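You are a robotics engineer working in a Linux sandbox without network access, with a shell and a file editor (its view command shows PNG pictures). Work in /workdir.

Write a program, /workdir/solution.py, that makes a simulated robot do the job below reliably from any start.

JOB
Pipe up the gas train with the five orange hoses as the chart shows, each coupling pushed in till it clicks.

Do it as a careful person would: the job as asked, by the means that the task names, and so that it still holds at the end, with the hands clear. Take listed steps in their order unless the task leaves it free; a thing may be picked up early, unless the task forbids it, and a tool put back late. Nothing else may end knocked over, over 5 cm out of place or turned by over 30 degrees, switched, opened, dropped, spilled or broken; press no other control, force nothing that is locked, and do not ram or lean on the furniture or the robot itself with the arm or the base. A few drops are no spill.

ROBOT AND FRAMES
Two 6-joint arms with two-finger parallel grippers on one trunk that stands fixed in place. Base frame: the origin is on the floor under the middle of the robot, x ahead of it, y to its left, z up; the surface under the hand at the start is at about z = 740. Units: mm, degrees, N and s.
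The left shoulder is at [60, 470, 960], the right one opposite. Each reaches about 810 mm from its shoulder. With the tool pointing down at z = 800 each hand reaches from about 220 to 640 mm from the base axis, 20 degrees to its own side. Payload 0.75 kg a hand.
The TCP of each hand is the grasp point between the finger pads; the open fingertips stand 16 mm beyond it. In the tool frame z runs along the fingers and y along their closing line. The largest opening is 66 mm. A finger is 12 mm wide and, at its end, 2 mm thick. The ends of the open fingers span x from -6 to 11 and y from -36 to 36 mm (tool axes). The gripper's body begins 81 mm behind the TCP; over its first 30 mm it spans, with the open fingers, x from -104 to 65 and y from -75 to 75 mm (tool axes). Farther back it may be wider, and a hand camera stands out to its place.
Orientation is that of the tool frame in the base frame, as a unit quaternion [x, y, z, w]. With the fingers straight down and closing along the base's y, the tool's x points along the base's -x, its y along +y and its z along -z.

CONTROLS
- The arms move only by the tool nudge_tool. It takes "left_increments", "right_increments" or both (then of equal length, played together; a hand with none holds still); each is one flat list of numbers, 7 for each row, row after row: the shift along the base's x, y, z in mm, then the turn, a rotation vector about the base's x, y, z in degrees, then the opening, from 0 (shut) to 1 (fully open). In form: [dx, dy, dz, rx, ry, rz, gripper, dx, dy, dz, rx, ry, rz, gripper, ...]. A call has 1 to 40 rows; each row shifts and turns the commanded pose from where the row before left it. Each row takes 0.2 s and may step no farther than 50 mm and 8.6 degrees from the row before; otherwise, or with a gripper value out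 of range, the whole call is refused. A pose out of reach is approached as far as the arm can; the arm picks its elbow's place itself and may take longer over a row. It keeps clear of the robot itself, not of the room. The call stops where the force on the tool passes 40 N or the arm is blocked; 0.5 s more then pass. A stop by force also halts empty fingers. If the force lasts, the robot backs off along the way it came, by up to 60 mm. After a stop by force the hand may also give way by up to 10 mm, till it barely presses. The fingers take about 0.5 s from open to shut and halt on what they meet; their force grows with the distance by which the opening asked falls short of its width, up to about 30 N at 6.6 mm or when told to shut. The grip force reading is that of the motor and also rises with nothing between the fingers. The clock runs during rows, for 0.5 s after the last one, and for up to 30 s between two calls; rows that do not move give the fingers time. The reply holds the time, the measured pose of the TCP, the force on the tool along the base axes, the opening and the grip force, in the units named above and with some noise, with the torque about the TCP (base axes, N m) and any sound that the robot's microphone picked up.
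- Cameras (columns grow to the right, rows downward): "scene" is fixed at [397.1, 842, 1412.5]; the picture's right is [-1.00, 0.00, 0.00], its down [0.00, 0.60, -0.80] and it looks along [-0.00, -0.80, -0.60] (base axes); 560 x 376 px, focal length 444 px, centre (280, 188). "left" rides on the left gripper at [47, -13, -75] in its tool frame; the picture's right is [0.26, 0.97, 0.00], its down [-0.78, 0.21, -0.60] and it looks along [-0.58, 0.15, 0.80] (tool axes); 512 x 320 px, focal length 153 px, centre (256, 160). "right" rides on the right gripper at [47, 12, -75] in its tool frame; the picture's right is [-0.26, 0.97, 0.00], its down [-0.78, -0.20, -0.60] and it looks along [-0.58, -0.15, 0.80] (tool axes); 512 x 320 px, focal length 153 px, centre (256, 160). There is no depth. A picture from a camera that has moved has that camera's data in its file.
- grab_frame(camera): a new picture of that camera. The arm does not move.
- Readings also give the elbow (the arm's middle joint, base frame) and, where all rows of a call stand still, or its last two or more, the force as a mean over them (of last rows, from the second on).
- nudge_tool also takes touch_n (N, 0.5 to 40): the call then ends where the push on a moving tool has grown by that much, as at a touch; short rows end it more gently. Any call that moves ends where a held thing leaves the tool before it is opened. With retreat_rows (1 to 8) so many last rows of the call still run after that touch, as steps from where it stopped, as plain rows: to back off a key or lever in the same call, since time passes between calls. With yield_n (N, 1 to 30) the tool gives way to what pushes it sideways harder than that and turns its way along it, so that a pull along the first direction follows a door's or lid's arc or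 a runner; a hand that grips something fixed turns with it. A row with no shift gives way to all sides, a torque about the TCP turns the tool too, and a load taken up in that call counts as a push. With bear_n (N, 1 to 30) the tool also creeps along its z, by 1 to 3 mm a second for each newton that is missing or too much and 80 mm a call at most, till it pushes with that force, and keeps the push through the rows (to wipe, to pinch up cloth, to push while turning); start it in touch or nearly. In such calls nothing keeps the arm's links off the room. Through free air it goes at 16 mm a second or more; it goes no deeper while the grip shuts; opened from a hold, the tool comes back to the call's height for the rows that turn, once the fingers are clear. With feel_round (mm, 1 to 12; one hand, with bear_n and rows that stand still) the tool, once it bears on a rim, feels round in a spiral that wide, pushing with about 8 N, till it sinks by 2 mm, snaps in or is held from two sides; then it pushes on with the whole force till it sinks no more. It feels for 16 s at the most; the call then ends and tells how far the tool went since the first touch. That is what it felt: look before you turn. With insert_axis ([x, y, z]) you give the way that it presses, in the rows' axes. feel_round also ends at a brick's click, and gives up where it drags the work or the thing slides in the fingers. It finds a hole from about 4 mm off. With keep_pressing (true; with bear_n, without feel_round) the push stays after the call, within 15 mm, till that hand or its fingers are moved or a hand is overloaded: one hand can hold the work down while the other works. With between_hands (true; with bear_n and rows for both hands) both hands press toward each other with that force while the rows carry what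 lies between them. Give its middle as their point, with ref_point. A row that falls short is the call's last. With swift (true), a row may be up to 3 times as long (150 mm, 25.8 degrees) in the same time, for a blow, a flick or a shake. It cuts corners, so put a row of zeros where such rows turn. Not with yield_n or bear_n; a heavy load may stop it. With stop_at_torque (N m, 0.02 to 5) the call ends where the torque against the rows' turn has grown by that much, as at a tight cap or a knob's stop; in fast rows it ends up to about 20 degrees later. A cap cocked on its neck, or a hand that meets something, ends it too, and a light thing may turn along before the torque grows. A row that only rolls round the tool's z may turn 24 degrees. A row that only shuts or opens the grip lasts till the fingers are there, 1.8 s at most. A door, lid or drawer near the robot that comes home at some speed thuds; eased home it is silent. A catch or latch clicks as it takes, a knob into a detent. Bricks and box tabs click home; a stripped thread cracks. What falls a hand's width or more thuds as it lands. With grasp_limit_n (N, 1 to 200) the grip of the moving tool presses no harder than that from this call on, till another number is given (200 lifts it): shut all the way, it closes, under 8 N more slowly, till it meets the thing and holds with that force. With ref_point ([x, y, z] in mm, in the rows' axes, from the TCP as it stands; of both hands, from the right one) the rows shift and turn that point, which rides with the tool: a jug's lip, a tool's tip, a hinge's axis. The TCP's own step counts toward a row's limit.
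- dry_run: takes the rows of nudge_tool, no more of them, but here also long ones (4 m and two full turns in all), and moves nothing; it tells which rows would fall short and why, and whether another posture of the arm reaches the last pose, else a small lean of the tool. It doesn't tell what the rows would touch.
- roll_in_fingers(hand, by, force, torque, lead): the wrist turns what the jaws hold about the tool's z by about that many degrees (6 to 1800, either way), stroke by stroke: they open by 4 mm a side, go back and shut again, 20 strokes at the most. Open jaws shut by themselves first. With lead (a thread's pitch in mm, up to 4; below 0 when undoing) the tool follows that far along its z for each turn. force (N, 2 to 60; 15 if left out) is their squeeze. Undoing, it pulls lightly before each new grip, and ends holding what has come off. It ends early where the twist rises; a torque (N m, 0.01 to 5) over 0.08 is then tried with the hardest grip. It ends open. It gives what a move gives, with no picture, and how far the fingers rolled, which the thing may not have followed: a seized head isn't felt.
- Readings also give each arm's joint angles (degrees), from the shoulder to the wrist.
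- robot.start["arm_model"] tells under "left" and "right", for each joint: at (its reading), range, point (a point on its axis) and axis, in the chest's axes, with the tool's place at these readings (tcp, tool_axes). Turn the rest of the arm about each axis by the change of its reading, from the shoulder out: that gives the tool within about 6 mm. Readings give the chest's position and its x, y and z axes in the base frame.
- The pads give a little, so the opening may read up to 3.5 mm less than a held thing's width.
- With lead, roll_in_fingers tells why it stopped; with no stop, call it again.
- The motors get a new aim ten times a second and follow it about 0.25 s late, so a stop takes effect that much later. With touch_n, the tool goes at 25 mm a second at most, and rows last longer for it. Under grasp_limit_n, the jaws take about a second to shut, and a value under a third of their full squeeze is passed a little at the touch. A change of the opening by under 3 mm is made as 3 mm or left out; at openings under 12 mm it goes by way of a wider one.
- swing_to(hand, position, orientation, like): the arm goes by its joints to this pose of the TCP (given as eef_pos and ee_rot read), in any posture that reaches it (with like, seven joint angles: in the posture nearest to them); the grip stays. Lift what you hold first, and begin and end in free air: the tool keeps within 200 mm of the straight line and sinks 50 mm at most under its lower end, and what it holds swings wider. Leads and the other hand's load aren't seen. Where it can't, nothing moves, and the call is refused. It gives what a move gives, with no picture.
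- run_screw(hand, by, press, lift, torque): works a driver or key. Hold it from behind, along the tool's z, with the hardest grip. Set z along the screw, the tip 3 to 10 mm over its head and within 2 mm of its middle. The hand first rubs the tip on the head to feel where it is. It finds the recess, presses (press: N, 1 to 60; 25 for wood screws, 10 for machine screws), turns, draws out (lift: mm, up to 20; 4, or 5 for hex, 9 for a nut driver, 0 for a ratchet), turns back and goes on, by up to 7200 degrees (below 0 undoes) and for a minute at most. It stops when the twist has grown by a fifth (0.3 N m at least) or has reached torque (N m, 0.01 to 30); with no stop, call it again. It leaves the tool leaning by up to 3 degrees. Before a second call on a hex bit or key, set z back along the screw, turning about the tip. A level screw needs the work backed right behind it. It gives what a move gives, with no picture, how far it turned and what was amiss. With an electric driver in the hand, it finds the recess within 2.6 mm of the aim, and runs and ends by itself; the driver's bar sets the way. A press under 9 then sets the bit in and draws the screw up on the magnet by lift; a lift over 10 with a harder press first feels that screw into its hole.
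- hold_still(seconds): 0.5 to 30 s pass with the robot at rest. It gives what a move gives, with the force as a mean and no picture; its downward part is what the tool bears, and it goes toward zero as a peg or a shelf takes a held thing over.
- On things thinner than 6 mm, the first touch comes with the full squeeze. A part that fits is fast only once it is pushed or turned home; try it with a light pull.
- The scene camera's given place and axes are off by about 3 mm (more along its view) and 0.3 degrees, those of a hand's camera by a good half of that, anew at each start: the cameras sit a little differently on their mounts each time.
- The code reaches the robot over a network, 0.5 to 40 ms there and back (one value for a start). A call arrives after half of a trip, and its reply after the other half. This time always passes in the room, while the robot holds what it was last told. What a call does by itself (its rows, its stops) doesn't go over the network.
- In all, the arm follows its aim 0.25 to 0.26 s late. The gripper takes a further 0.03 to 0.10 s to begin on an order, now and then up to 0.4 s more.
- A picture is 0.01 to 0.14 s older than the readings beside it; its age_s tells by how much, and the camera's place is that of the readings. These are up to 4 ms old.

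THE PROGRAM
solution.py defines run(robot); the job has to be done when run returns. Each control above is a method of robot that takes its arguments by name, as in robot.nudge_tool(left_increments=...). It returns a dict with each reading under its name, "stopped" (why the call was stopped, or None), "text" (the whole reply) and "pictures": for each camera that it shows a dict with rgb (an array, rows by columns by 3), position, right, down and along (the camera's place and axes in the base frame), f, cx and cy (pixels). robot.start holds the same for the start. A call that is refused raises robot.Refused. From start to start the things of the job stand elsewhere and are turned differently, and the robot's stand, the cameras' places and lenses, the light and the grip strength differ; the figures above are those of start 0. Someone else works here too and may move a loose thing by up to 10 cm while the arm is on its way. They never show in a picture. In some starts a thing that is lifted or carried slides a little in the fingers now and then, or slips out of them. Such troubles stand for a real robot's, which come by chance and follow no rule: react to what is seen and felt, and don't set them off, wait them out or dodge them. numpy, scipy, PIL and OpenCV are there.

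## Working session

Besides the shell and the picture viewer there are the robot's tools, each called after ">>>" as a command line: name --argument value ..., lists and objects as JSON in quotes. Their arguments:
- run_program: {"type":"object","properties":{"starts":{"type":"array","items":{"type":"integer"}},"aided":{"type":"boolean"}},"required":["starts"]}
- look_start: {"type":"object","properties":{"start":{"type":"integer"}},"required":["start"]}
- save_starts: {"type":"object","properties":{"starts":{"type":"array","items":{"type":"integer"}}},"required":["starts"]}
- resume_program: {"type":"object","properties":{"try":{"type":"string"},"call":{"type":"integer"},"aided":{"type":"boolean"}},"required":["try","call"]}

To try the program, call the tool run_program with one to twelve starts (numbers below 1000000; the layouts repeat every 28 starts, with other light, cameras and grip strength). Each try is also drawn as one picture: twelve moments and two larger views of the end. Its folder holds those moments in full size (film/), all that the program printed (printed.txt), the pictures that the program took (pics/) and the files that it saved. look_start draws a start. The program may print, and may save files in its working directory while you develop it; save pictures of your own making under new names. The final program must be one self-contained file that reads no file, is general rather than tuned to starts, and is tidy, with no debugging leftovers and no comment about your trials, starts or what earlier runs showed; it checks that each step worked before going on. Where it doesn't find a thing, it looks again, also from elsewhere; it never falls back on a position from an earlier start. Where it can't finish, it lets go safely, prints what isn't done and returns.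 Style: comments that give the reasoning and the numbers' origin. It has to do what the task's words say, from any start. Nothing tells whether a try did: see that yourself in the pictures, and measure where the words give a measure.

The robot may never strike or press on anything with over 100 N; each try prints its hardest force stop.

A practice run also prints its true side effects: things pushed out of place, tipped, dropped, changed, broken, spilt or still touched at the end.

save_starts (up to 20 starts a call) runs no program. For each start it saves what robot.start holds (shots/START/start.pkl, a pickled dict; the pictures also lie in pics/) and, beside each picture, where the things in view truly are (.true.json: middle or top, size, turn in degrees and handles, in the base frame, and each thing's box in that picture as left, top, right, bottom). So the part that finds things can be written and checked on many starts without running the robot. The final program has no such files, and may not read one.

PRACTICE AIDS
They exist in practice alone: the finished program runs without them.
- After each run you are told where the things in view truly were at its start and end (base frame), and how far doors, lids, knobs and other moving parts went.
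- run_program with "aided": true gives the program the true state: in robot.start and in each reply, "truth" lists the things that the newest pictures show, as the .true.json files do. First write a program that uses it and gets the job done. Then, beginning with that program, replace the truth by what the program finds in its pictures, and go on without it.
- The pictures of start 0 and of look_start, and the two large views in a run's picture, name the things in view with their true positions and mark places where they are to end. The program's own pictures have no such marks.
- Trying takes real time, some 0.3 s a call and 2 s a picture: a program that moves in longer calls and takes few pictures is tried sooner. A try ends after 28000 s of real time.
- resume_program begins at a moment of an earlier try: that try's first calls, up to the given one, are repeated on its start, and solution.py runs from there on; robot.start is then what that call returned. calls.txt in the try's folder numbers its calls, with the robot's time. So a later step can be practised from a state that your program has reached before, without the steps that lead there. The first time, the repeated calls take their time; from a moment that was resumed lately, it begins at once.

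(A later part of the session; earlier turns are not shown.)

```bash
cd /workdir && cat src/e_plan.py src/f_job.py
```

```text
# ---------------------------------------------------------------- keeping clear

# The hand as spheres in tool axes (x, y, z, radius), from its given spans and its pictures: one
# finger with y counted from its pad, and the body: rail, the blocks on either side of it, the
# wrist, and the rail's two front edges. The room's sizes are measured in the pictures.
FINGER_SPHERES = np.array([[-3, 2.5, 13, 3], [6.5, 2.5, 13, 3], [-1, 4, 1, 5], [7, 4, 1, 5], [3, 8, -18, 11],
                           [2, 18, -50, 20]])
BODY_SPHERES = np.array([[0, 58, -96, 19], [0, -58, -96, 19], [0, 25, -96, 25], [0, -25, -96, 25], [48, 0, -92, 21],
                         [-82, 0, -102, 28], [-48, 0, -112, 22], [0, 0, -135, 36], [0, 0, -170, 34], [0, 0, -200, 34]]
                        + [[x, s * y, -87, 10] for x in (-18, 18) for s in (1, -1) for y in (33, 51, 69)])
PLATFORM_EDGE, PLATFORM_TOP = 185., 835.  # the stand that carries the arms
VESSEL_RADIUS, PLATE_HALF, PLATE_TOP = 35., np.array([44., 350.]), 747.
ARCH_FOOT, ARCH_TOP = 936., 1030.  # a finished hose rises straight, then arches over the ports between its own
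CHART_GAP = 90.  # nothing goes farther behind the rack than this: the chart stands there


def arm_spheres(side, q, width, held=None):
    """Centres (..., n, 3) and radii of spheres that cover forearm and hand, and a held coupling."""
    elbow, wrist, tcp, tool, _ = chain(side, q)
    finger = FINGER_SPHERES + [0, width / 2, 0, 0]
    hand = [finger, finger * [1, -1, 1, 1], BODY_SPHERES]
    if held is not None:
        hand.append(np.array([[*held.centre, 9], [*held.centre + held.axis * (TIP - 4), 4]]))
    hand = np.vstack(hand)
    centres = tcp[..., None, :] + hand[:, :3] @ np.swapaxes(tool, -1, -2)
    forearm = wrist[..., None, :] + np.array([[.2], [.4], [.6]]) * (elbow - wrist)[..., None, :]
    return np.concatenate([centres, forearm], -2), np.r_[hand[:, 3], [30] * 3]


def beyond(*excess):
    """The distance from a box or cylinder, given how far a point is past each of its faces."""
    excess = np.array(np.broadcast_arrays(*excess))
    return norm(np.maximum(excess, 0), axis=0) + np.minimum(excess.max(0), 0)


class Room:
    """What the arms have to keep clear of."""

    def __init__(self, calibration):
        self.calibration, self.plugged = calibration, set()
        self.hose = np.zeros((0, 3))  # points along a hose that hangs from the rack
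        self.random = np.random.default_rng(0)

    def local(self, points):
        """World points in the rack's frame."""
        origin, axes = self.calibration.rack()
        return (points - origin) @ axes

    def port(self, name):
        """The middle of a socket's mouth."""
        origin, axes = self.calibration.rack()
        return origin + axes @ PORTS[name]

    def distance(self, points):
        """From the stand, the rack and the finished hoses."""
        x, y, z = np.moveaxis(self.local(points), -1, 0)
        across = y - (2.5 - np.clip(np.round(2.5 - y / PITCH), 0, 5)) * PITCH
        gaps = [beyond(points[..., 0] - PLATFORM_EDGE, z - PLATFORM_TOP), CHART_GAP - x,
                beyond(np.hypot(points[..., 0] - 60, abs(points[..., 1]) - 470) - 75, z - 1000),
                beyond(abs(x) - PLATE_HALF[0], abs(y) - PLATE_HALF[1], z - PLATE_TOP),
                beyond(np.hypot(x, across) - VESSEL_RADIUS, z - 825),
                beyond(abs(x) - HEAD_HALF[0], abs(across) - HEAD_HALF[1], z - SOCKET_TOP + RING_HEIGHT)]
        for name in self.plugged:
            gaps.append(beyond(np.hypot(x, y - PORTS[name][1]) - NUT_CORNER, z - ARCH_FOOT))
        for pair in PAIRS:
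            if self.plugged >= set(pair):  # an arch counts as a wall, since a hand that gets into one is hooked
                low, high = sorted(PORTS[name][1] for name in pair)
                gaps.append(beyond(abs(x) - HOSE_RADIUS, low - y, y - high, ARCH_FOOT - z, z - ARCH_TOP))
        return np.min(gaps, 0)

    def clearance(self, side, q, width, held=None, travelling=False, mind_hose=True):
        """The least gap for joint angles (..., 6). The fingertips may touch the table, and a held
        coupling's own hose is no obstacle, except when travelling, which also shuns the space of
        the finished hoses above the rack and the other arm's side."""
        centres, radii = arm_spheres(side, q, width, held)
        floor = TABLE + np.select([radii > 12, radii < 6], [10, 0 if travelling else -14], 0)
        gaps = np.minimum(self.distance(centres), centres[..., 2] - floor)
        if mind_hose and len(self.hose):
            hose = norm(centres[..., None, :] - self.hose, axis=-1).min(-1) - HOSE_RADIUS
            gaps = np.minimum(gaps, hose + np.where(radii < 12, 0 if travelling else 100, 0))
        if travelling:  # other things may stand on the table beyond the rack's ends
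            x, y, z = np.moveaxis(self.local(centres), -1, 0)
            gaps = np.min([gaps, beyond(-x - 22, abs(y) - 340, z - ARCH_TOP), beyond(520 - abs(y), z - 830),
                           centres[..., 1] * OUTWARD[side] + 290], 0)
            # Stretched out, or with its wrist over the shoulder, the arm cannot follow rows.
            reach = norm((chain(side, q)[1] - SHOULDER[side])[..., :2], axis=-1)
            return np.min([(gaps - radii).min(-1), (q[..., 2] - 22 * DEG) * 60, reach - 90], 0)
        return (gaps - radii).min(-1)

    def route(self, side, start, goal, width, held=None, extra=None, mind_hose=True):
        """The shortest clear joint path, straight or bent through one or two places; None if none.
        Near its ends it need be no clearer than they are. extra(paths) may add to their cost."""
        share = np.linspace(0, 1, 24)[:, None]
        bends = np.array([4 * share * (1 - share), np.sin(2 * np.pi * share) / 2, np.sin(np.pi * share)**.5])
        ends = self.clearance(side, np.array([start, goal]), width, held, True, mind_hose) - 1
        need = np.minimum(14, np.minimum(ends[0] + 70 * share, ends[1] + 70 * (1 - share))[:, 0])
        best, best_cost = np.zeros((3, 6)), np.inf
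        for spread in (0, 10, 20, 20, 10, 5, 30, 15, 8, 4):
            count = 60 if spread else 1
            shapes = best + self.random.normal(0, spread * DEG, (count, 3, 6)) * [.7, .7, .7, 1, 1, .5] * .6
            paths = start + share * (goal - start) + np.einsum("kso,nkj->nsj", bends, shapes)
            paths = np.clip(paths, JOINT_LOW, JOINT_HIGH)
            paths[:, [0, -1]] = start, goal
            short = np.maximum(need - self.clearance(side, paths, width, held, True, mind_hose), 0).sum(1)
            penalty = 30 * short + (extra(paths) if extra else 0)
            cost = path_length(side, paths) + penalty
            k = cost.argmin()
            if cost[k] < best_cost:
                best, best_cost, path, clear, flawless = shapes[k], cost[k], paths[k], short[k] < 8, penalty[k] < 1
            if flawless and spread in (0, 5):
                break
        return path[1:] if clear else None


def path_length(side, paths):
    """The TCP's way in mm, with 100 mm added for each radian that the tool turns."""
    tcp, tool = forward(side, paths)
    turned = norm(np.diff(tool, axis=-3), axis=(-1, -2)) / np.sqrt(2)
    return (norm(np.diff(tcp, axis=-2), axis=-1) + 100 * turned).sum(-1)


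# ---------------------------------------------------------------- choosing grasps

# Openings at which the fingers hold a nut (14 mm over flats, 16 over corners); the pads give 3.5 mm at most.
NUT_WIDTHS = 10., 17.5
AJAR, LOOSE = .44, .36  # openings to take a coupling and to let it go beside its neighbour
CORNER = np.array([9.5, 0, 16])  # the fingertip's corner on the camera's side
BACK_OFF = 45.  # how far the hand stops short of a grasp, to look


def in_hand(slant, lying=True):
    """A held coupling in tool axes. It slants from the fingers toward the camera, which so sees it
    side-on and the socket past it. The fingertip's corner stays 5 mm short of the nut's face, or it
    would land on the socket's ring. A lying nut can be taken only as deep as the table allows."""
    axis, normal = np.array([np.sin(slant), 0, np.cos(slant)]), np.array([-np.cos(slant), 0, np.sin(slant)])
    depth = NUT_FLAT - 1.5 if lying else NUT_FLAT
    centre = CORNER - 5.5 * axis - (depth - 15.5 * np.cos(slant) * lying) * normal
    return Coupling(centre, axis, np.array([0, 1., 0]))


def holding(held, centre, axis, closing):
    """The TCP and tool axes that put a held coupling at centre along axis, the fingers closing
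    as nearly as can be along closing."""
    closing = unit(closing - axis * (closing @ axis))
    pads = unit(np.array([0, 1., 0]) - held.axis * held.axis[1])
    tool = np.c_[np.cross(closing, axis), closing, axis] @ np.array([np.cross(pads, held.axis), pads, held.axis])
    return centre - tool @ held.centre, tool


def posture_cost(q):
    """Small for a posture with room to correct in: off the joint limits, elbow and wrist bent."""
    margin = np.minimum(q - JOINT_LOW, JOINT_HIGH - q).min()
    return 2 * sum(max(1 - room / (enough * DEG), 0)
                   for room, enough in ((margin, 15), (q[2] - CRANK, 45), (abs(q[4]), 30)))


def stays_bent(q, other):
    """Whether the wrist keeps well off straight between two near postures."""
    return (abs(other - q).max() < 45 * DEG and q[4] * other[4] > 0
            and min(abs(q[4]), abs(other[4])) > STRAIGHT + 4 * DEG)


class Grasp(NamedTuple):
    """One arm's way of holding a coupling where it is."""
    cost: float
    side: str
    q: np.ndarray
    held: Coupling  # in tool axes


def grasps(room, side, coupling):
    """Each way that this arm can take the coupling, best first."""
    if coupling.lying:
        across = unit(np.cross(coupling.axis, UP))
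        ways = [(turn(coupling.axis * roll * DEG) @ across, abs(roll) / 8) for roll in (0, 10, -10, 20, -20, 30, -30)]
    else:
        ways = [(turn(coupling.axis * roll * DEG) @ coupling.frame[:, 0], 0) for roll in range(0, 360, 15)]
    options, backs = [], []
    for slant in (60, 72, 48, 82):
        held = in_hand(slant * DEG, coupling.lying)
        for closing, cost in ways:
            tcp, tool = holding(held, coupling.centre, coupling.axis, closing)
            for q in inverse(side, tcp, tool):
                back = [b for b in inverse(side, tcp - tool[:, 2] * BACK_OFF, tool) if stays_bent(q, b)]
                if back:
                    options.append(Grasp(cost + abs(slant - 62) / 15 + posture_cost(q), side, q, held))
                    backs.append([q, back[0]])
    gaps = room.clearance(side, np.array(backs), AJAR * OPENING).min(1) if options else []
    return sorted([option._replace(cost=option.cost + max(7 - gap, 0) / 3)
                   for option, gap in zip(options, gaps) if gap > 1], key=lambda option: option.cost)


def seats(room, side, held, port):
    """Costs, joint angles and azimuths of the ways that this arm can hold the coupling over the port."""
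    rows, top = [], room.port(port)
    for azimuth in np.arange(-70, 71, 10) * DEG:
        tcp, tool = holding(held, top + UP * NUT_HALF, -UP, heading(azimuth + 90 * DEG))
        for q in inverse(side, tcp, tool):
            for above in inverse(side, tcp + UP * 20, tool):
                if stays_bent(q, above):
                    rows.append([posture_cost(q) + (azimuth / (70 * DEG))**2, azimuth, *q, *above])
    rows = np.array(rows).reshape(-1, 14)
    gaps = room.clearance(side, rows[:, 2:8], LOOSE * OPENING)
    rows, gaps = rows[gaps > 1.5], gaps[gaps > 1.5]
    return rows[:, 0] + np.maximum(7 - gaps, 0) / 3, rows[:, 8:], rows[:, 1]


def best_seat(options, q, trail=None):
    """The cost and joint angles of the seat that is best reached from q. If the hose is to hang
    toward the azimuth trail, the hand has to come from another side."""
    costs, joints, azimuths = options
    if not len(costs):
        return np.inf, None
    costs = costs + abs(joints - q) @ [.2, .2, .2, .45, .45, .45]
    if trail is not None:
        costs = costs + np.maximum(abs(wrapped(trail - azimuths)) - 95 * DEG, 0) / (20 * DEG)
    return costs.min(), joints[costs.argmin()]


class Move(NamedTuple):
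    """One coupling's way into a port, or to a place of rest."""
    cost: float = np.inf
    coupling: Coupling = None
    grasp: Grasp = None
    port: str = None
    trail: float = None  # the azimuth in which the hose is to hang from the port
    rest: Grasp = None
    bare: bool = False  # the "coupling" is a stretch of bare hose
    height: float = 0.  # how far over the place of rest it has to be carried


def cheapest(moves):
    return min(moves, key=lambda move: move.cost, default=Move())


class Planner:
    """Weighs the moves that are open with the room as it is now."""
    TRAIL = 138 * DEG  # a first end's hose should hang in front of the rack, beside the hand

    def __init__(self, room, whim=0.):
        self.room, self.known, self.whim = room, {}, whim  # whim: chance costs, so as not to repeat what failed

    def once(self, key, compute):
        """Keep a result for the life of this planner."""
            self.known[key] = compute()

    def grasps(self, coupling):
        """The better grasps of both arms."""
        return self.once(coupling, lambda: [grasp for side in SHOULDER
                                            for grasp in grasps(self.room, side, coupling)[:40]])

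    def move(self, coupling, port, trail=None):
        """The best way to take the coupling into the port with one grasp."""
        best = Move()
        for grasp in self.grasps(coupling):
            options = self.once((grasp.side, port, *grasp.held.centre),
                                lambda: seats(self.room, grasp.side, grasp.held, port))
            cost = grasp.cost + best_seat(options, grasp.q, trail)[0] + self.whim * self.room.random.random()
            if cost < best.cost:
                best = Move(cost, coupling, grasp, port, trail)
        return best

    def relay(self, coupling, places):
        """The best way to set the coupling down at one of the places, which are given as couplings,
        each with the cost of going on from there."""
        moves = [Move(grasp.cost + rest.cost + onward + .5 * abs(grasp.q - rest.q).sum(), coupling, grasp, rest=rest)
                 for place, onward in places for rest in self.grasps(place) for grasp in self.grasps(coupling)
                 if rest.side == grasp.side and rest.held.axis @ grasp.held.axis > .999]
        return cheapest(moves)

    def last_move(self, end, anchor, port):
        """The best way on with a hose's loose end: into its port, or else round to the rack's front."""
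        move = self.move(end, port)
        if move.cost > 8:
            places = [hanging(self.room.port(anchor), azimuth * DEG)[1] for azimuth in range(125, 240, 10)]
            detour = self.relay(end, [(place, 2 * self.move(place, port).cost + 4) for place in places])
            move = cheapest([move, detour])
        return move

    def draw_out(self, anchor, port):
        """The best way to take the hanging hose by its middle and hang it out to the rack's front."""
        hangs = [hanging(self.room.port(anchor), azimuth * DEG) for azimuth in range(135, 230, 15)]
        moves = [self.relay(Coupling(*stretch(self.room.hose, length)),
                            [(Coupling(*stretch(curve, length)),
                              self.move(end, port).cost + self.whim * self.room.random.random())
                             for curve, end in hangs])
                 for length in (180., 210., 240.)]
        return cheapest(moves)._replace(bare=True)

    def first_move(self, coupling, pair):
        """The best way to begin a pair with this coupling, with an eye on the hose's other end. The hose
        has to hang to the side to which it lies: it cannot swing past the hand, nor past the rack."""
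        moves, lie = [], azimuth_of(-coupling.axis)
        trail = np.copysign(self.TRAIL, lie)
        for port, other in (pair, pair[::-1]):
            later = self.once((port, trail), lambda: self.move(hanging(self.room.port(port), trail)[1], other).cost)
            move = self.move(coupling, port, trail)
            moves.append(move._replace(cost=move.cost + later + 4 * np.cos(lie)**2))
        return cheapest(moves)

    def pull_off(self, coupling, crossing):
        """The best way to draw a hose off the rack, which it crosses at that point, and lay it on the
        table, short of the other things that stand beyond the rack's ends."""
        ways = [heading(azimuth * DEG) for azimuth in (115, 122, 129, -115, -122, -129)]
        places = [Coupling(crossing * [1, 1, 0] + way * (SPAN + 70) + UP * (TABLE + NUT_FLAT), way) for way in ways]
        return self.relay(coupling, [(place, 3 * norm(place.axis - coupling.axis)) for place in places
                                     if abs(self.room.local(place.centre)[1]) < 500])._replace(height=200.)

    def begin(self, hoses, pairs):
        """Share out the hoses among the pairs so that all first moves are easy; returns the easiest."""
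        table = [[cheapest(move._replace(cost=move.cost + c.trouble)
                           for c in hose.ends for move in [self.first_move(c, pair)])
                  for hose in hoses] + [Move()] * len(pairs) for pair in pairs]
        rows, columns = linear_sum_assignment([[min(move.cost, 40) for move in row] for row in table])
        move = cheapest(table[i][j] for i, j in zip(rows, columns))
        if move.grasp is None:  # what is left lies out of reach of the hand that would have to plug it
            places = [Coupling(np.array([x, y, TABLE + NUT_FLAT]), np.array([0, way, 0.]))
                      for x in (300., 370.) for way in (1, -1) for y in (0, way * 70)]
            places = [(place, min(self.first_move(place, pair).cost for pair in pairs)) for place in places]
            move = cheapest(self.relay(c, [(place, onward + c.trouble + 3 * norm(place.axis - c.axis))
                                           for place, onward in places]) for hose in hoses for c in hose.ends)
        return move


def hanging(top, azimuth):
    """The curve and free coupling of a hose that is plugged in at top only. As seen in the
    pictures, it arches 100 mm over the socket and stands on its tip some 205 mm away."""
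    end = Coupling(top * [1, 1, 0] + heading(azimuth) * 205 + UP * (TABLE + 23), heading(azimuth) * .35 - UP * .937)
    u = np.linspace(0, 1, 30)[:, None]
    knots = [top + UP * 30, top + UP * 170, end.centre - end.axis * 200, end.centre - end.axis * 20]
    return sum(k * w * u**n * (1 - u)**(3 - n) for n, (k, w) in enumerate(zip(knots, (1, 3, 3, 1)))), end


# ---------------------------------------------------------------- moving and looking

class Trouble(Exception):
    """A step did not work; the job looks again and goes on from what it sees."""


class Body:
    """Both arms and the cameras. One arm works at a time, while the other waits at its side."""

    def __init__(self, robot):
        self.robot, self.calibration = robot, Calibration(robot.start)
        self.room = Room(self.calibration)
        self.arms = {side: Arm(robot, side, self.calibration) for side in SHOULDER}
        self.arm = self.arms["right"]

    def picture(self, arm):
        """A hand's view, placed by its joints alone."""
        view = View(self.robot.grab_frame(camera=arm.side)["pictures"][arm.side])
        self.calibration.adopt(view, arm.side, arm.read, arm.width)
        return view

    def look(self):
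        """The working hand's view, lined up with the rack where that shows."""
        view = self.picture(self.arm)
        view.pinned = self.calibration.update(view, self.room.plugged)
        note("view", eye=view.eye, axes=view.axes, pinned=view.pinned, clear=view.clear > .5, rack=self.calibration.rack(), q=self.arm.q) #D
        return view

    def scene(self):
        """The fixed camera's view, lined up with the rack."""
        view = View(self.robot.grab_frame(camera="scene")["pictures"]["scene"])
        origin, axes = self.calibration.rack()
        doubt = np.diag([6] * 3 + [.3 * DEG] * 3)**2  # its own 3 mm and 0.3 degrees, and the arms' few mm
        x = fit_edges([view], RackModel(self.room.plugged), origin, axes, view.eye, doubt,
                      [(9, 4), (6, 2.5), (4, 1.5), (3, .8)])[0]
        view.eye, view.axes = view.eye - x[:3], turn(-x[3:]) @ view.axes
        note("view", eye=view.eye, axes=view.axes, pinned=True, clear=view.clear > .5, rack=self.calibration.rack()) #D
        return view

    def travel(self, goal, held=None, extra=None, **options):
        """Take the working arm to these joint angles, round what is in the way."""
        arm = self.arm
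        width = max(arm.width, options.get("grip", 0) * OPENING)
        for _ in range(3):
            routes = (self.room.route(arm.side, arm.q, goal, width, held, extra, mind_hose)
                      for mind_hose in (True, True, False))  # at worst a hanging hose may be brushed aside
            path = next((path for path in routes if path is not None), None)
            if path is None:
                raise Trouble("there is no clear way")
            if arm.go(path, **options):
                return
            if arm.stopped:  # else the arm has only fallen behind its rows, and may go on from there
                break
        raise Trouble("the arm was stopped on its way")

    def posture(self, side, tcp, azimuth, pitch):
        """Joint angles that put the empty hand there (angles in degrees), or None."""
        options = [q for q in inverse(side, np.array(tcp, float), pointing(azimuth * DEG, pitch * DEG))
                   if self.room.clearance(side, q, OPENING, travelling=True) > 8]
        return min(options, key=lambda q: abs(q - self.arms[side].q).sum() + abs(q[3]), default=None)

    def park(self):
        """Take the working arm up and to its own side, out of the other's way."""
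        s = OUTWARD[self.arm.side]
        for place in ([310, s * 400, 1070], [260, s * 430, 1130]):
            q = self.posture(self.arm.side, place, -s * 30, 20)
            if q is not None:
                return self.travel(q, grip=1., pace=45.)

    def use(self, side):
        """Make this the working arm."""
        if side != self.arm.side:
            self.park()
            self.arm = self.arms[side]
        return self.arm

    def looks_from(self, stations, sides=None):
        """A view from each station (place, azimuth, pitch) that an arm can get to."""
        views = []
        for station in stations:
            for side in sides or sorted(self.arms, key=lambda side: side != self.arm.side):
                q = self.posture(side, *station)
                if q is not None:
                    self.use(side)
                    self.travel(q, grip=1., pace=45.)
                    views.append(self.look())
                    break
        return views

    def close_up(self, point):
        """Up to two near views of a point, from sides at least 50 degrees apart."""
        views, taken = [], []
        for azimuth in sorted(range(-90, 91, 15), key=lambda a: abs(abs(a) - 30) + self.room.random.uniform(0, 10)):
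            if len(views) < 2 and all(abs(azimuth - other) >= 50 for other in taken):
                for distance, pitch in ((90, 50), (110, 35), (130, 15)):
                    place = point - pointing(azimuth * DEG, pitch * DEG)[:, 2] * distance
                    new = self.looks_from([(place, azimuth, pitch)])
                    if new:
                        views, taken = views + new, taken + [azimuth]
                        break
        return views

    def calibrate(self):
        """Find the rack, then look at it from varied postures till both arms know where they are."""
        for height, pitch in ((1080, 22), (1130, 10), (1040, 35)):
            views = []
            for side in sorted(self.arms, key=lambda side: -OUTWARD[side] * self.arms[side].pose()[0][1]):
                arm, s = self.arms[side], OUTWARD[side]
                options = inverse(side, np.array([320, s * 230, height]), pointing(-s * 15 * DEG, pitch * DEG))
                arm.swing(min(options, key=lambda q: abs(q - arm.read).sum()))
                views.append(self.picture(arm))
            scene = View(self.robot.grab_frame(camera="scene")["pictures"]["scene"])
            self.calibration.begin(*find_rack(views + [scene]))
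            if all([self.calibration.update(view) for view in views]):
                break
            print("rack not found", self.calibration.rack(), [v.fit for v in views]) #D
        else:
            raise Trouble("the rack was not found")
        for side, s in OUTWARD.items():
            x, y = self.calibration.rack()[0][:2]
            views = self.looks_from([([x - 150, y + s * 290, 980], -s * 40, 30), ([x - 90, s * 170, 935], s * 10, 55),
                                     ([x - 170, s * 110, 1010], s * 15, 22)], [side])
            print("rack", self.calibration.rack()[0], [np.round(v.fit, 2).tolist() for v in views]) #D
            if sum(view.pinned for view in views) < 2:
                raise Trouble("the rack does not show as expected")
```

```bash
cd /workdir && cat src/g_plug.py
```

```text
# ---------------------------------------------------------------- one coupling

FLUSH = 1.8  # a nut that is home reads within 1.1 mm of its socket's ring


class Fitter(Body):
    """Takes a coupling, carries it to a socket and pushes it home."""

    def __init__(self, robot):
        super().__init__(robot)
        self.held = None  # the coupling in tool axes, as last seen in free air
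        self.rest_at = None  # joint angles at which it can be set down
        self.latched, self.home = set(), set()  # the ports that have clicked, and those also seen to be flush
        self.doubted = None  # a port in which a mishap may have left a coupling
        self.setbacks = 0  # since the last coupling went home

    def pick(self, coupling, grasp):
        """Take the coupling, looking again on the way: it may have been moved."""
        arm, held = self.use(grasp.side), grasp.held
        tcp, tool = forward(arm.side, grasp.q)
        self.travel(line(arm.side, grasp.q, tcp - tool[:, 2] * BACK_OFF)[-1], grip=AJAR, rest=2)
        for back, radius in ((12, 24), (0, 8), (0, 6), (0, 6)):
            view = self.look()
            self.calibration.place(view)
            seen = refind(coupling, view, radius)
            if seen is None and back:
                raise Trouble("the coupling is not where it was")
            coupling = (seen or coupling).laid()  # close up, the fingers' shadow may hide it
            self.truth("pick", coupling) #D
            tool = holding(held, coupling.centre, coupling.axis, tool[:, 1])[1]
            if norm(arm.at(held.centre) - coupling.centre) < 2:
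                break
            if not arm.move(coupling.centre - tool[:, 2] * back, tool, held.centre, None if back else 1.5, pace=20.):
                raise Trouble("the hand was stopped while reaching")
            if not back and norm(arm.force) > RESISTED:  # pushing on would not help
                break
        if coupling.centre[2] < TABLE + NUT_FLAT + .1 and norm(arm.force) < RESISTED:
            arm.move(arm.pose()[0] - UP * 3, pace=20., learn=0)  # the table may be that much lower than thought
        held = coupling.within(*arm.pose())
        arm.fingers(0.)
        # The pads bring the nut into their middle plane.
        self.held = Coupling(held.centre * [1, 0, 1], unit(held.axis * [1, 0, 1]), held.frame[:, 1])
        self.rest_at = arm.q
        print("   closed", arm.width, held.centre, "slant %.1f" % (np.arctan2(held.axis[0], held.axis[2]) / DEG)) #D
        self.check_grip()
        if arm.width < 12 and self.setbacks < 3:  # a full grip reads 12.4 mm at least
            raise Trouble("the fingers have only the nut's edge")
        self.room.hose = self.room.hose[:0]

    def pinch(self, grasp):
        """Take a hanging hose itself, well into the fingers."""
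        arm = self.use(grasp.side)
        tcp, tool = forward(arm.side, grasp.q)
        self.travel(line(arm.side, grasp.q, tcp - tool[:, 2] * BACK_OFF)[-1], grip=AJAR)
        if not (arm.move(tcp + tool[:, 2] * 6, tool, within=3, pace=20.) and arm.fingers(0.)
                and 2 < arm.width < NUT_WIDTHS[0]):
            raise Trouble("the hose is not between the fingers")
        self.held, self.room.hose = grasp.held, self.room.hose[:0]

    def check_grip(self):
        """The opening tells whether the nut is still there."""
        if not NUT_WIDTHS[0] < self.arm.width < NUT_WIDTHS[1]:
            raise Trouble("the nut is not between the fingers")

    def see_held(self, view, free=True):
        """The coupling in tool axes as the view shows it; it may have slid or swung between the pads.
        Near the socket its edges run into the ring's, so there only a plain change is believed."""
        self.check_grip()
        pose, held = self.calibration.tool_pose(view), self.held
        tries = []
        for slide, swing in ((0, 0), (5, 0), (-5, 0), (0, 14), (0, -14), (10, 0), (-10, 0)):
            guess = Coupling(held.centre + held.axis * slide, about(1, swing * DEG) @ held.axis, held.frame[:, 1])
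            tries.append(guess.moved(*pose).fit([view], 2.5, 4, 6))
            tries[-1].score -= .03 * bool(slide or swing)
        seen = surest(tries).fit_any_roll([view], 2, 4, 3)
        sight = about(2, azimuth_of(seen.centre - view.eye))
        unchanged = held.moved(*pose).fit([view], (.2, .6, .5), (1.5, .5, .5), 3, sight)
        if free or seen.score > unchanged.score + .08:
            self.held = seen.within(*pose)
        else:
            seen = unchanged
        self.truth("held", seen) #D
        found = seen.within(*pose); print("   held", seen is unchanged, "%.2f" % seen.score, [round(c.score, 2) for c in tries], found.centre, "slant %.1f side %.1f" % (np.arctan2(found.axis[0], found.axis[2]) / DEG, found.axis[1] / DEG)) #D
        note("held", centre=seen.centre, frame=seen.frame) #D
        if seen.score < .3:
            raise Trouble("the coupling does not show in the hand")
        return seen.within(*pose)

    def carry(self, port, trail=None, anchor=None):
        """Bring the held coupling upright over the port. trail is the azimuth in which the hose
        should hang, anchor the port that holds its other end."""
        arm, room, tcp = self.arm, self.room, self.arm.pose()[0]
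        back = -self.calibration.rack()[1][:, 0]
        if not arm.move(tcp + UP * (40 if anchor else 70) + back * np.clip(room.local(tcp)[0] + 130, 0, 40), pace=25.):
            raise Trouble("the hose is caught")
        held = self.see_held(self.look())
        q = best_seat(seats(room, arm.side, held, port), arm.q, trail)[1]
        if q is None:
            raise Trouble("the port cannot be reached with this grip")
        top, tool = room.port(port), forward(arm.side, q)[1]
        before = line(arm.side, q, top + UP * 32 + back * 65, point=held.tip)[-1]
        print("   seat az %.0f" % (azimuth_of(tool[:, 2]) / DEG), q / DEG, "from", arm.q / DEG) #D

        def strain(paths):
            """A cost for going high, or farther from the anchor than the hose allows with ease."""
            tcp = forward(arm.side, paths)[0]
            tight = np.maximum(norm(tcp - room.port(anchor) - UP * 35, axis=-1) - 270, 0) if anchor else 0
            return 3 * (tight + np.maximum(tcp[..., 2] - 1000, 0)).sum(-1)

        if trail is not None:
            # Held high and leaning, the coupling lets its hose fall over to that side.
            lean = turn(np.cross(UP, heading(trail)) * 26 * DEG)
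            leaning = line(arm.side, before, top + UP * 70 + back * 100, lean @ tool, held.tip)[-1]
            self.travel(leaning, held, strain, pace=25., rest=3)
            self.check_grip()
        self.travel(before, held, strain, pace=25., rest=2)
        held = self.see_held(self.look())
        if not arm.move(top + UP * 12, self.upright(held), held.tip, pace=15.):
            raise Trouble("the hand was stopped near the port")

    def upright(self, held):
        """The tool axes, near the present ones, at which the held coupling points straight down."""
        tool = self.arm.pose()[1]
        return turn(np.cross(tool @ held.axis, -UP)) @ tool

    def line_up(self, port):
        """Steer the stem to 3 mm over the socket, seeing both in one picture. Returns the coupling in
        tool axes, and where the arm's readings put its tip when that is in the socket's mouth."""
        arm = self.arm
        for _ in range(6):
            view = self.look()
            tcp, tool = self.calibration.tool_pose(view)
            held = self.see_held(view, free=(tcp + tool @ self.held.tip)[2] > self.room.port(port)[2] + 7)
            miss = tcp + tool @ held.tip - self.room.port(port)
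            mouth, tilt = arm.at(held.tip) - miss, norm((tool @ held.axis)[:2])
            az = azimuth_of(tool[:, 2]); print("   sight", view.pinned, np.round(view.fit, 2), "miss", miss @ about(2, az), "tilt", (tool @ held.axis @ about(2, az))[:2] / DEG, "fk-seen", arm.pose()[0] - tcp) #D
            if view.pinned and norm(miss[:2]) < 2 and 1 < miss[2] < 6 and tilt < 3 * DEG:
                return held, mouth
            if not arm.poise(mouth + UP * 3, self.upright(held), held.tip):
                break
        raise Trouble("the stem could not be lined up")

    def enter(self, port):
        """Set the stem down on the likeliest spots till it sinks in; returns the coupling in tool axes,
        the socket's mouth and the tool's axes. The camera looks nearly level, so its aim is good to
        0.6 mm across the line of sight but only to 1.5 mm along it. That is mostly an unseen tilt,
        which the hand makes up for at each spot."""
        arm, spots = self.arm, np.mgrid[-7:7.1:.25, -3:3.1:.25, 0:1].reshape(3, -1).T
        chance = np.exp(-.5 * ((spots / [1.7, .7, 1])**2).sum(1))
        catches = np.exp(-(norm(spots[:, None] - spots, axis=2) / 1.3)**4)  # the rounded tip finds its way
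        for _ in range(5):
            held, mouth = self.line_up(port)
            frame = about(2, azimuth_of(mouth - arm.at(self.calibration.mount(arm.side)[0])))
            upright, arm.heard = self.upright(held), ""
            for _ in range(4):
                offset = spots[(catches @ chance).argmax()]
                spot, tool = mouth + frame @ offset, turn(-frame[:, 1] * .7 * offset[0] / TIP) @ upright
                if not arm.poise(spot + UP * 2.5, tool, held.tip):
                    break
                poised, goal = (arm.at(held.tip) - mouth) @ frame, spot - UP
                # Only a push straight down will do: with any load from the side, friction locks the stem.
                for force, depth in ((3, 1.2), (5, 1.8), (8, 4.5)):
                    arm.lower(goal, tool, held.tip, force)
                    self.check_grip()
                    goal = arm.at(held.tip)
                    print("   spot", force, offset[:2], "poised", poised, "landed", (goal - mouth) @ frame, arm.force @ frame) #D
                    if mouth[2] - goal[2] > 4.5:
                        return held, mouth, tool
                    if mouth[2] - goal[2] < depth:
                        break
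                chance *= 1 - .8 * catches[norm((spots - (poised + offset) / 2)[:, :2], axis=1).argmin()]
                arm.move(goal * [1, 1, 0] + UP * (mouth[2] + 3), tool, held.tip, pace=6., learn=0)
                if force == 8:  # that may have swung the coupling between the pads
                    break
            arm.move(mouth + UP * 12, upright, held.tip, pace=10.)
        raise Trouble("the socket's bore was not found")

    def push(self, point, tool, forces, lowest, sway=False):
        """Push a point of the tool down, harder step by step, till the latch clicks. A coupling that
        leans by 5 degrees may jam; with sway, the hand then levers it to and fro under the load."""
        arm, start, ahead = self.arm, self.arm.at(point), level(tool[:, 2])

        def gives(force, aside=0):
            arm.lower(np.r_[(start + ahead * aside)[:2], arm.at(point)[2]], tool, point, force)
            frame = about(2, azimuth_of(ahead)); print("   push %.0f %.0f" % (force, aside), (arm.at(point) - start) @ frame, arm.force @ frame, arm.heard) #D
            return arm.clicked or arm.stopped or arm.at(point)[2] < lowest

        for force in forces:
            if gives(force):
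                break
            if sway and (norm(arm.force) > 33 or force == forces[-1]):  # at 40 N a call is stopped
                any(gives(force - 2, way * aside) for way in (1, -1) for aside in range(2, 15, 2)
                    if way * (arm.at(point) - start) @ ahead < 3 and norm(arm.force) < 38)
                break
        arm.lower(arm.at(point), arm.pose()[1], point, pace=15., rest=1)

    def push_from_behind(self, port, gap, view):
        """Shut on the sleeve and push on the nut's rear face, which takes no friction. False if the
        fingers did not get there."""
        arm, tool = self.arm, self.arm.pose()[1]
        rear = self.room.port(port) + UP * 2 * NUT_HALF + arm.pose()[0] - self.calibration.tool_pose(view)[0]
        goal = rear + UP * (gap + 3) + level(tool[:, 2]) * 3.5
        pushed = (arm.move(goal + UP * 2, tool, CORNER, pace=15.) and arm.poise(goal, tool, CORNER)
                  and arm.fingers(0.) and 4 < arm.width < NUT_WIDTHS[0])
        print("   behind", gap, arm.width) #D
        if pushed:
            tip = CORNER + (rear - UP * (NUT_HALF + TIP - gap) - goal) @ tool
            self.push(tip, tool, np.arange(9, 32, 2.), arm.at(tip)[2] - gap - 7, sway=gap > .7)
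        self.let_go()
        return pushed

    def let_go(self):
        """Open and draw back from a socket, level so as to leave the coupling alone."""
        arm = self.arm
        arm.fingers(LOOSE)
        self.held = None
        tcp, tool = arm.pose()
        arm.move(tcp - level(tool[:, 2]) * 35 + UP * 6, pace=15.)

    def step_back(self):
        """Leave the rack's front, so that the arm is free to travel."""
        tcp, tool = self.arm.pose()
        self.arm.move(tcp - level(tool[:, 2]) * 30 - self.calibration.rack()[1][:, 0] * 30 + UP * 15, pace=25.)

    def face(self, port):
        """Bring an empty hand before a port, from a side chosen partly by chance."""
        options = [(cost + self.room.random.uniform(0, 1.5), side, q) for side in self.arms
                   for cost, q, _ in zip(*seats(self.room, side, in_hand(62 * DEG, False), port))]
        if not options:
            raise Trouble("the port cannot be reached")
        _, side, q = min(options, key=lambda option: option[0])
        arm, (tcp, tool) = self.use(side), forward(side, q)
        self.travel(line(side, q, tcp - level(tool[:, 2]) * 65 - self.calibration.rack()[1][:, 0] * 30)[-1], grip=LOOSE)
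        arm.go(line(side, q, tcp - level(tool[:, 2]) * 40 - UP * 10)[-1:], pace=20.)
        arm.heard = ""

    def seat(self, port, facing=False):
        """See to it that the coupling in this port is home: it has clicked and is flush, or it has
        stayed flush under two firm pushes. Short of its latch it stands 1 to 7 mm proud."""
        top, missed, pushes = self.room.port(port), 0, 0
        for _ in range(6):
            if not facing:
                self.face(port)
            view = self.look()
            gap = standing([view], top)
            if gap is not None and (gap > FLUSH or not (self.arm.clicked or port in self.latched)):
                self.arm.heard = ""
                self.latched.discard(port)
                pushes += self.push_from_behind(port, gap, view)
                gap = standing([self.look()], top)
            self.truth("seat", Coupling(top + UP * NUT_HALF, -UP)) #D
            self.step_back()
            if self.arm.clicked:
                self.latched.add(port)
            if self.arm.clicked if gap is None else gap <= FLUSH and (port in self.latched or pushes > 1):
                print("SEATED", port, self.arm.clicked, gap and round(gap, 1), _) #D
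                self.home.add(port)
                self.doubted = None
                return
            facing, missed = False, missed + (gap is None)
            if missed == 2:
                self.room.plugged.discard(port)
                self.latched.discard(port)
                self.doubted = port
                raise Trouble("the coupling does not stand in its socket")
        raise Trouble("the coupling does not latch")

    def plug(self, move, anchor=None):
        """One coupling's whole way, from where it lies till it is home."""
        self.pick(move.coupling, move.grasp)
        self.carry(move.port, move.trail, anchor)
        self.doubted = move.port
        held, mouth, tool = self.enter(move.port)
        # The pads' friction carries a good half of their squeeze; home is 13 mm in.
        self.push(held.tip, tool, np.linspace(.24, .48, 4) * self.arm.squeeze, mouth[2] - 16)
        self.room.plugged.add(move.port)
        facing = self.arm.width > NUT_WIDTHS[0]  # else the fingers have slid off, and the hand is elsewhere
        self.let_go()
        self.seat(move.port, facing)

    def relay(self, move):
        """Set a coupling down where the other hand, or another grip, can take it on."""
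        if move.bare:
            self.pinch(move.grasp)
        else:
            self.pick(move.coupling, move.grasp)
        if move.height:
            tcp = forward(self.arm.side, move.rest.q)[0]
            self.arm.move(self.arm.pose()[0] + UP * move.height / 2, pace=25.)
            self.travel(line(self.arm.side, move.rest.q, tcp + UP * move.height)[-1], self.held, pace=25.)
        self.rest_at = move.rest.q
        self.put_down()

    def put_down(self):
        """Set down what is still held, open and draw back."""
        arm = self.arm
        if self.held is not None and arm.width > 2 and norm(arm.pose()[0] - forward(arm.side, self.rest_at)[0]) > 15:
            tcp, tool = forward(arm.side, self.rest_at)
            arm.move(arm.pose()[0] + UP * 25, pace=15.)
            try:
                self.travel(line(arm.side, self.rest_at, tcp + UP * 45)[-1], self.held, pace=25.)
                arm.move(tcp + UP * 4, tool, pace=15., touch_n=14)
            except Trouble as trouble:
                print("Letting go here:", trouble)
        self.held = None
        if arm.grip < 1:
            arm.fingers(AJAR)
            tcp, tool = arm.pose()
            arm.move(tcp - tool[:, 2] * BACK_OFF + UP * 10, pace=20.)
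            arm.settle()
```

```bash
cd /workdir && cat src/h_job.py; cat dev/tap.py
```

```text
# ---------------------------------------------------------------- the job

class Job(Fitter):
    """Decides what comes next. A hose is finished before another is begun, so that there is never
    a doubt which loose coupling belongs to it."""

    def __init__(self, robot):
        super().__init__(robot)
        self.failed_at = []  # where couplings lay when a move with them went wrong

    def on_bench(self, points):
        """Where a loose coupling can be: not on the stand, the chart or a socket."""
        x, y, z = np.moveaxis(self.room.local(points), -1, 0)
        seated = (abs(x) < 55) & (z > SOCKET_TOP - 45)
        return (points[..., 0] > PLATFORM_EDGE) & (x < CHART_GAP) & (abs(y) < 620) & (z < 900) & ~seated

    def survey(self, again):
        """Views of the table from above, two by each hand; after a setback, from other places."""
        views, shift = [], self.room.random.uniform(-50, 50, 3) * [.6, 1, .6] * again
        for side in sorted(self.arms, key=lambda side: side != self.arm.side):
            s = OUTWARD[side]
            stations = [([330, s * 170, 1050] + shift, 0, 0), ([370, s * 200, 1040] + shift, 0, 18)]
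            views += self.looks_from(stations, [side])
        return views

    def first_end(self, pairs):
        """Find the loose hoses and choose the move that begins the next one."""
        views = self.survey(self.setbacks > 0)
        hoses = find_hoses(views, self.on_bench)
        for hose in hoses:
            for c in hose.ends:
                c.trouble = (awkwardness(c, hose, hoses, views, self.calibration.rack()[0][0] - TABLE_DEPTH)
                             + 2 * sum(norm(c.centre - at) < 20 for at in self.failed_at))
        print("found", [(round(h.quality, 2), [(c.centre.round().tolist(), round(c.score, 2), round(float(c.trouble), 1)) for c in h.ends]) for h in hoses]) #D
        planner = Planner(self.room, self.setbacks)
        move = self.clear_rack(planner, hoses, pairs) if self.setbacks < 4 else Move()
        if move.grasp is None:
            move = planner.begin(hoses, pairs)
        if move.grasp is None:
            raise Trouble("no loose coupling is seen within reach")
        return move

    def astride(self, hose, coupling):
        """Where the hose runs across the rack from this coupling in front of it, or None. A hose that
        the rack hides too much to be followed is taken to run on straight for most of its length."""
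        curve = hose.curve if coupling is hose.ends[0] else hose.curve[::-1]
        if hose.quality < .75:
            curve = coupling.centre - np.outer(np.linspace(0, .6 * SPAN, 40), level(coupling.axis))
        x, y, _ = self.room.local(curve).T
        k = np.argmax(x > 0)
        in_front = coupling.centre[2] < TABLE + 50 and x[0] < -PLATE_HALF[0] - TIP
        return curve[k] if in_front and x[k] > 0 and abs(y[k]) < PLATE_HALF[1] else None

    def clear_rack(self, planner, hoses, pairs):
        """If a hose lies across the rack, it has to come off before finished ones fence it in; and
        before that, whatever lies on its near end has to go to ports well away from it."""
        for hose, c in ((hose, c) for hose in hoses for c in hose.ends):
            place = self.astride(hose, c)
            if place is not None:
                lengths = np.arange(0, SPAN, 4)
                on_top = [other for other in hoses if other is not hose and other.quality > .65
                          and norm((stretch(other.curve, lengths)[0] - c.centre)[:, :2], axis=1).min() < 45]
                away = [(a, b) for a, b in pairs if abs((self.room.port(a) + self.room.port(b)) / 2 - place)[1] > 160]
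                print("astride", c.centre, place, len(on_top), away) #D
                return planner.begin(on_top, away) if on_top and away else planner.pull_off(c, place)
        return Move()

    def free_end(self, anchor, port):
        """Follow the hose that hangs from anchor to its loose end, and choose how to take that."""
        room, top = self.room, self.room.port(anchor)
        middle = room.hose[len(room.hose) // 2] if len(room.hose) else top
        x, y, t = top[0], middle[1], np.sign(middle[1] - top[1] + .1)
        shift = room.random.uniform(-40, 40, 3) * (self.setbacks > 0)
        before = [([x - 230, y - t * 150, 960], t * 40, 40), ([x - 240, y, 1040], 0, 38),
                  ([x - 230, y + t * 100, 1000], -t * 25, 40)]
        above = [([x - 170, y + t * 220, 1060], -t * 50, 25), ([x - 130, y, 1130], 0, 10),
                 ([x - 170, y - t * 260, 1060], t * 50, 25)]
        views = []
        for stations in (before, above):
            views += self.looks_from([(place + shift, *angles) for place, *angles in stations]) + [self.scene()]
            room.hose, guess, quality = trace(views, Coupling(top + UP * NUT_HALF, -UP), hanging=True)
            print("traced q %.2f" % quality, len(views), guess.centre, guess.axis, "dist %.0f az %.0f" % (norm((guess.centre - top)[:2]), azimuth_of(guess.centre - top) / DEG)) #D
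            note("traced", curve=room.hose, count=len(views), top=top) #D
            near = self.close_up(guess.centre)
            end = confirmed(guess, near)
            self.truth("end", end or guess) #D
            # A free end stands on its tip. One that lies flat is held down by other hoses, or is one of theirs.
            if end is not None and (end.axis[2] < -.5 or self.setbacks >= 3):
                break
            views, end = views + near, None
        planner = Planner(room, self.setbacks)
        move = Move() if end is None else planner.last_move(end, anchor, port)
        if move.grasp is None and quality > .65:
            move = planner.draw_out(anchor, port)
        if move.grasp is None:
            self.doubted = port  # an end that is nowhere else may be stuck there
            raise Trouble("the hose's loose end is not seen within reach")
        return move

    def left_in(self, port):
        """Look for a coupling that has stayed in this port. If it is upright it only needs a push;
        if it is askew, this returns the move that takes it and sets it in afresh."""
        top = self.room.port(port)
        views = self.close_up(top + UP * 18)
        c = surest(find_couplings(views, lambda points: norm(points - top - UP * 25, axis=-1) < 22))
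        self.doubted = None
        print("left in", port, c and (c.centre - top, c.axis, c.score)) #D
        if c is None or norm((c.tip - top)[:2]) > 12:
            return None
        move = Planner(self.room, self.setbacks).move(c, port)
        if c.axis[2] > -np.cos(10 * DEG) and move.grasp is not None:
            self.doubted = port  # it may well stay there, if this grasp fails
            return move
        self.room.plugged.add(port)
        return None

    def step(self, pairs):
        """Plug in one more coupling, or bring one to where that can be done."""
        room = self.room
        begun = [sorted(pair, key=lambda port: port not in room.plugged) for pair in pairs if room.plugged & set(pair)]
        anchor, port = begun[0] if begun else (None, None)
        if self.doubted:
            move = self.left_in(self.doubted)
            if move is None:
                return
        elif begun:
            move = self.free_end(anchor, port)
        else:
            room.hose = room.hose[:0]
            move = self.first_end(pairs)
        print("MOVE", move.port, "bare" * move.bare, move.grasp.side, "cost %.1f" % move.cost, move.coupling.centre, move.coupling.axis, move.trail and round(move.trail / DEG), move.grasp.q / DEG) #D
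        self.failed_at.append(move.coupling.centre)
        if move.port is None:
            self.relay(move)
            self.setbacks += 1  # so that a hose is not passed to and fro for ever
            if anchor:
                top = room.port(anchor)
                room.hose = hanging(top, azimuth_of(forward(move.rest.side, move.rest.q)[0] - top))[0]
        else:
            self.plug(move, anchor)
            self.setbacks = 0
            if move.trail is not None:
                room.hose = hanging(room.port(move.port), move.trail)[0]
        self.failed_at.pop()

    def inspect(self):
        """Look along the rack; a coupling that does not show flush is no longer taken to be home."""
        origin, axes = self.calibration.rack()
        views = self.looks_from([(origin + axes @ [-150, y, 915], -np.sign(origin[1] + y) * 10, 60)
                                 for y in np.array([260, 130, 0, -130, -260]) * OUTWARD[self.arm.side]])
        for port in PORTS:
            top = self.room.port(port)
            near = sorted((view for view in views if view.pinned and view.sees(top + UP * 30)),
                          key=lambda view: norm(view.eye - top))
            gap = standing(near[:2], top) if near else None
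            print("INSPECT", port, gap) #D
            if gap is None or gap > FLUSH:
                self.home.discard(port)

    def pipe_up(self):
        """Go on till all couplings are seen to be home, or till eight attempts in a row bring none home."""
        self.calibrate()
        inspected = False
        while self.setbacks < 8:
            pairs = [pair for pair in PAIRS if not self.room.plugged >= set(pair)]
            try:
                if self.room.plugged - self.home:
                    self.seat(min(self.room.plugged - self.home))
                elif pairs:
                    self.step(pairs)
                    inspected = False
                elif inspected:
                    return
                else:
                    self.inspect()
                    inspected = True
            except (Trouble, self.robot.Refused) as trouble:
                print("Looking again:", trouble)
                self.setbacks += 1
                self.put_down()


def run(robot):
    """Do the job, and take the hands clear whether it is done or not."""
    job = Job(robot)
    for task in (job.pipe_up, job.park):
        try:
            task()
        except (Trouble, robot.Refused) as trouble:
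            print("Stopped:", trouble)
    for port in PORTS:
        if port not in job.home:
            print("Not done:", port)


import pickle as _pk, time as _tm, traceback as _tb, builtins as _bi, copy as _cp
np.set_printoptions(precision=1, suppress=True, linewidth=190, legacy='1.25')
LOG = []; _out = open('out.txt', 'w'); _tap = []; _job = []
def print(*a): _bi.print('[%d]' % (_tap[0].n if _tap else 0), *a, file=_out, flush=True)
def note(tag, **kw): LOG.append(dict(note=tag, **kw))
def _plain(o):
    if isinstance(o, Coupling): return ('Coupling', dict(o.__dict__))
    return o
def snapshot():
    if not _job: return None
    j = _job[0]; skip = ('robot', 'calibration', 'room', 'arms', 'arm')
    return _cp.deepcopy(dict(job={k: _plain(v) for k, v in j.__dict__.items() if k not in skip}, side=j.arm.side, cal=j.calibration.__dict__,
        room={k: v for k, v in j.room.__dict__.items() if k not in skip}, arms={s: {k: v for k, v in a.__dict__.items() if k not in skip} for s, a in j.arms.items()}))
def restore(robot, S):
    start = robot.start; robot.start = _pk.load(open('/workdir/shots/0/start.pkl', 'rb'))
    j = Job(robot); robot.start = start
    for k, v in S['job'].items():
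        if isinstance(v, tuple) and v[:1] == ('Coupling',): c = Coupling(UP, UP); c.__dict__.update(v[1]); v = c
        setattr(j, k, v)
    j.calibration.__dict__.update(S['cal']); j.room.__dict__.update(S['room'])
    for s, a in j.arms.items(): a.__dict__.update(S['arms'][s])
    j.arm = j.arms[S['side']]
    return j
def resumed(robot, run, n):
    L = _pk.load(open('/workdir/runs/%s/log.pkl' % run, 'rb')); robot.n = n
    return restore(robot, [l for l in L if l.get('n') == n + 1][0]['before'])
class Tap:
    def __init__(s, robot):
        s._r = robot; s.start = robot.start; s.Refused = robot.Refused; s.n = 0; s.truth = robot.start.get('truth'); _tap.append(s); s.time = 0
    def __getattr__(s, name):
        f = getattr(s._r, name)
        def call(**kw):
            t = _tm.time(); before = snapshot()
            try: r = f(**kw)
            except s.Refused as e: print('REFUSED', name, e); raise
            s.n += 1
            keep = {k: v for k, v in r.items() if k != 'pictures'}
            if r.get('pictures'):
                keep['pictures'] = {c: {**{k: v for k, v in p.items() if k != 'rgb'}, 'png': cv2.imencode('.png', p['rgb'])[1]} for c, p in r['pictures'].items()}
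                s.truth = r.get('truth')
            s.time = r.get('time', s.time)
            LOG.append(dict(call=name, kw=kw, r=keep, n=s.n, real=_tm.time() - t, before=before)); s.last = r
            return r
        return call
def _truth(self, tag, c):
    T = [t for t in (_tap[0].truth or []) if t['name'] == 'hose coupling']
    if T:
        t = min(T, key=lambda t: norm(t['centre'] - c.centre))
        print('      true', tag, t['centre'], 'seen-true', c.centre - t['centre'], 'tilt true', t['tilt'], 'seen %.0f' % (np.arccos(abs(c.axis[2])) / DEG))
Body.truth = _truth
_init = Job.__init__
def _hook(self, robot): _init(self, robot); _job[:] = [self]
Job.__init__ = _hook
_run = run
def run(robot):
    t = _tm.time(); tap = Tap(robot)
    try: _run(tap)
    except Exception: print(_tb.format_exc()); _bi.print(_tb.format_exc()[-300:])
    finally:
        _pk.dump(LOG, open('log.pkl', 'wb')); _bi.print('real %.0f s, %d calls' % (_tm.time() - t, tap.n))
```

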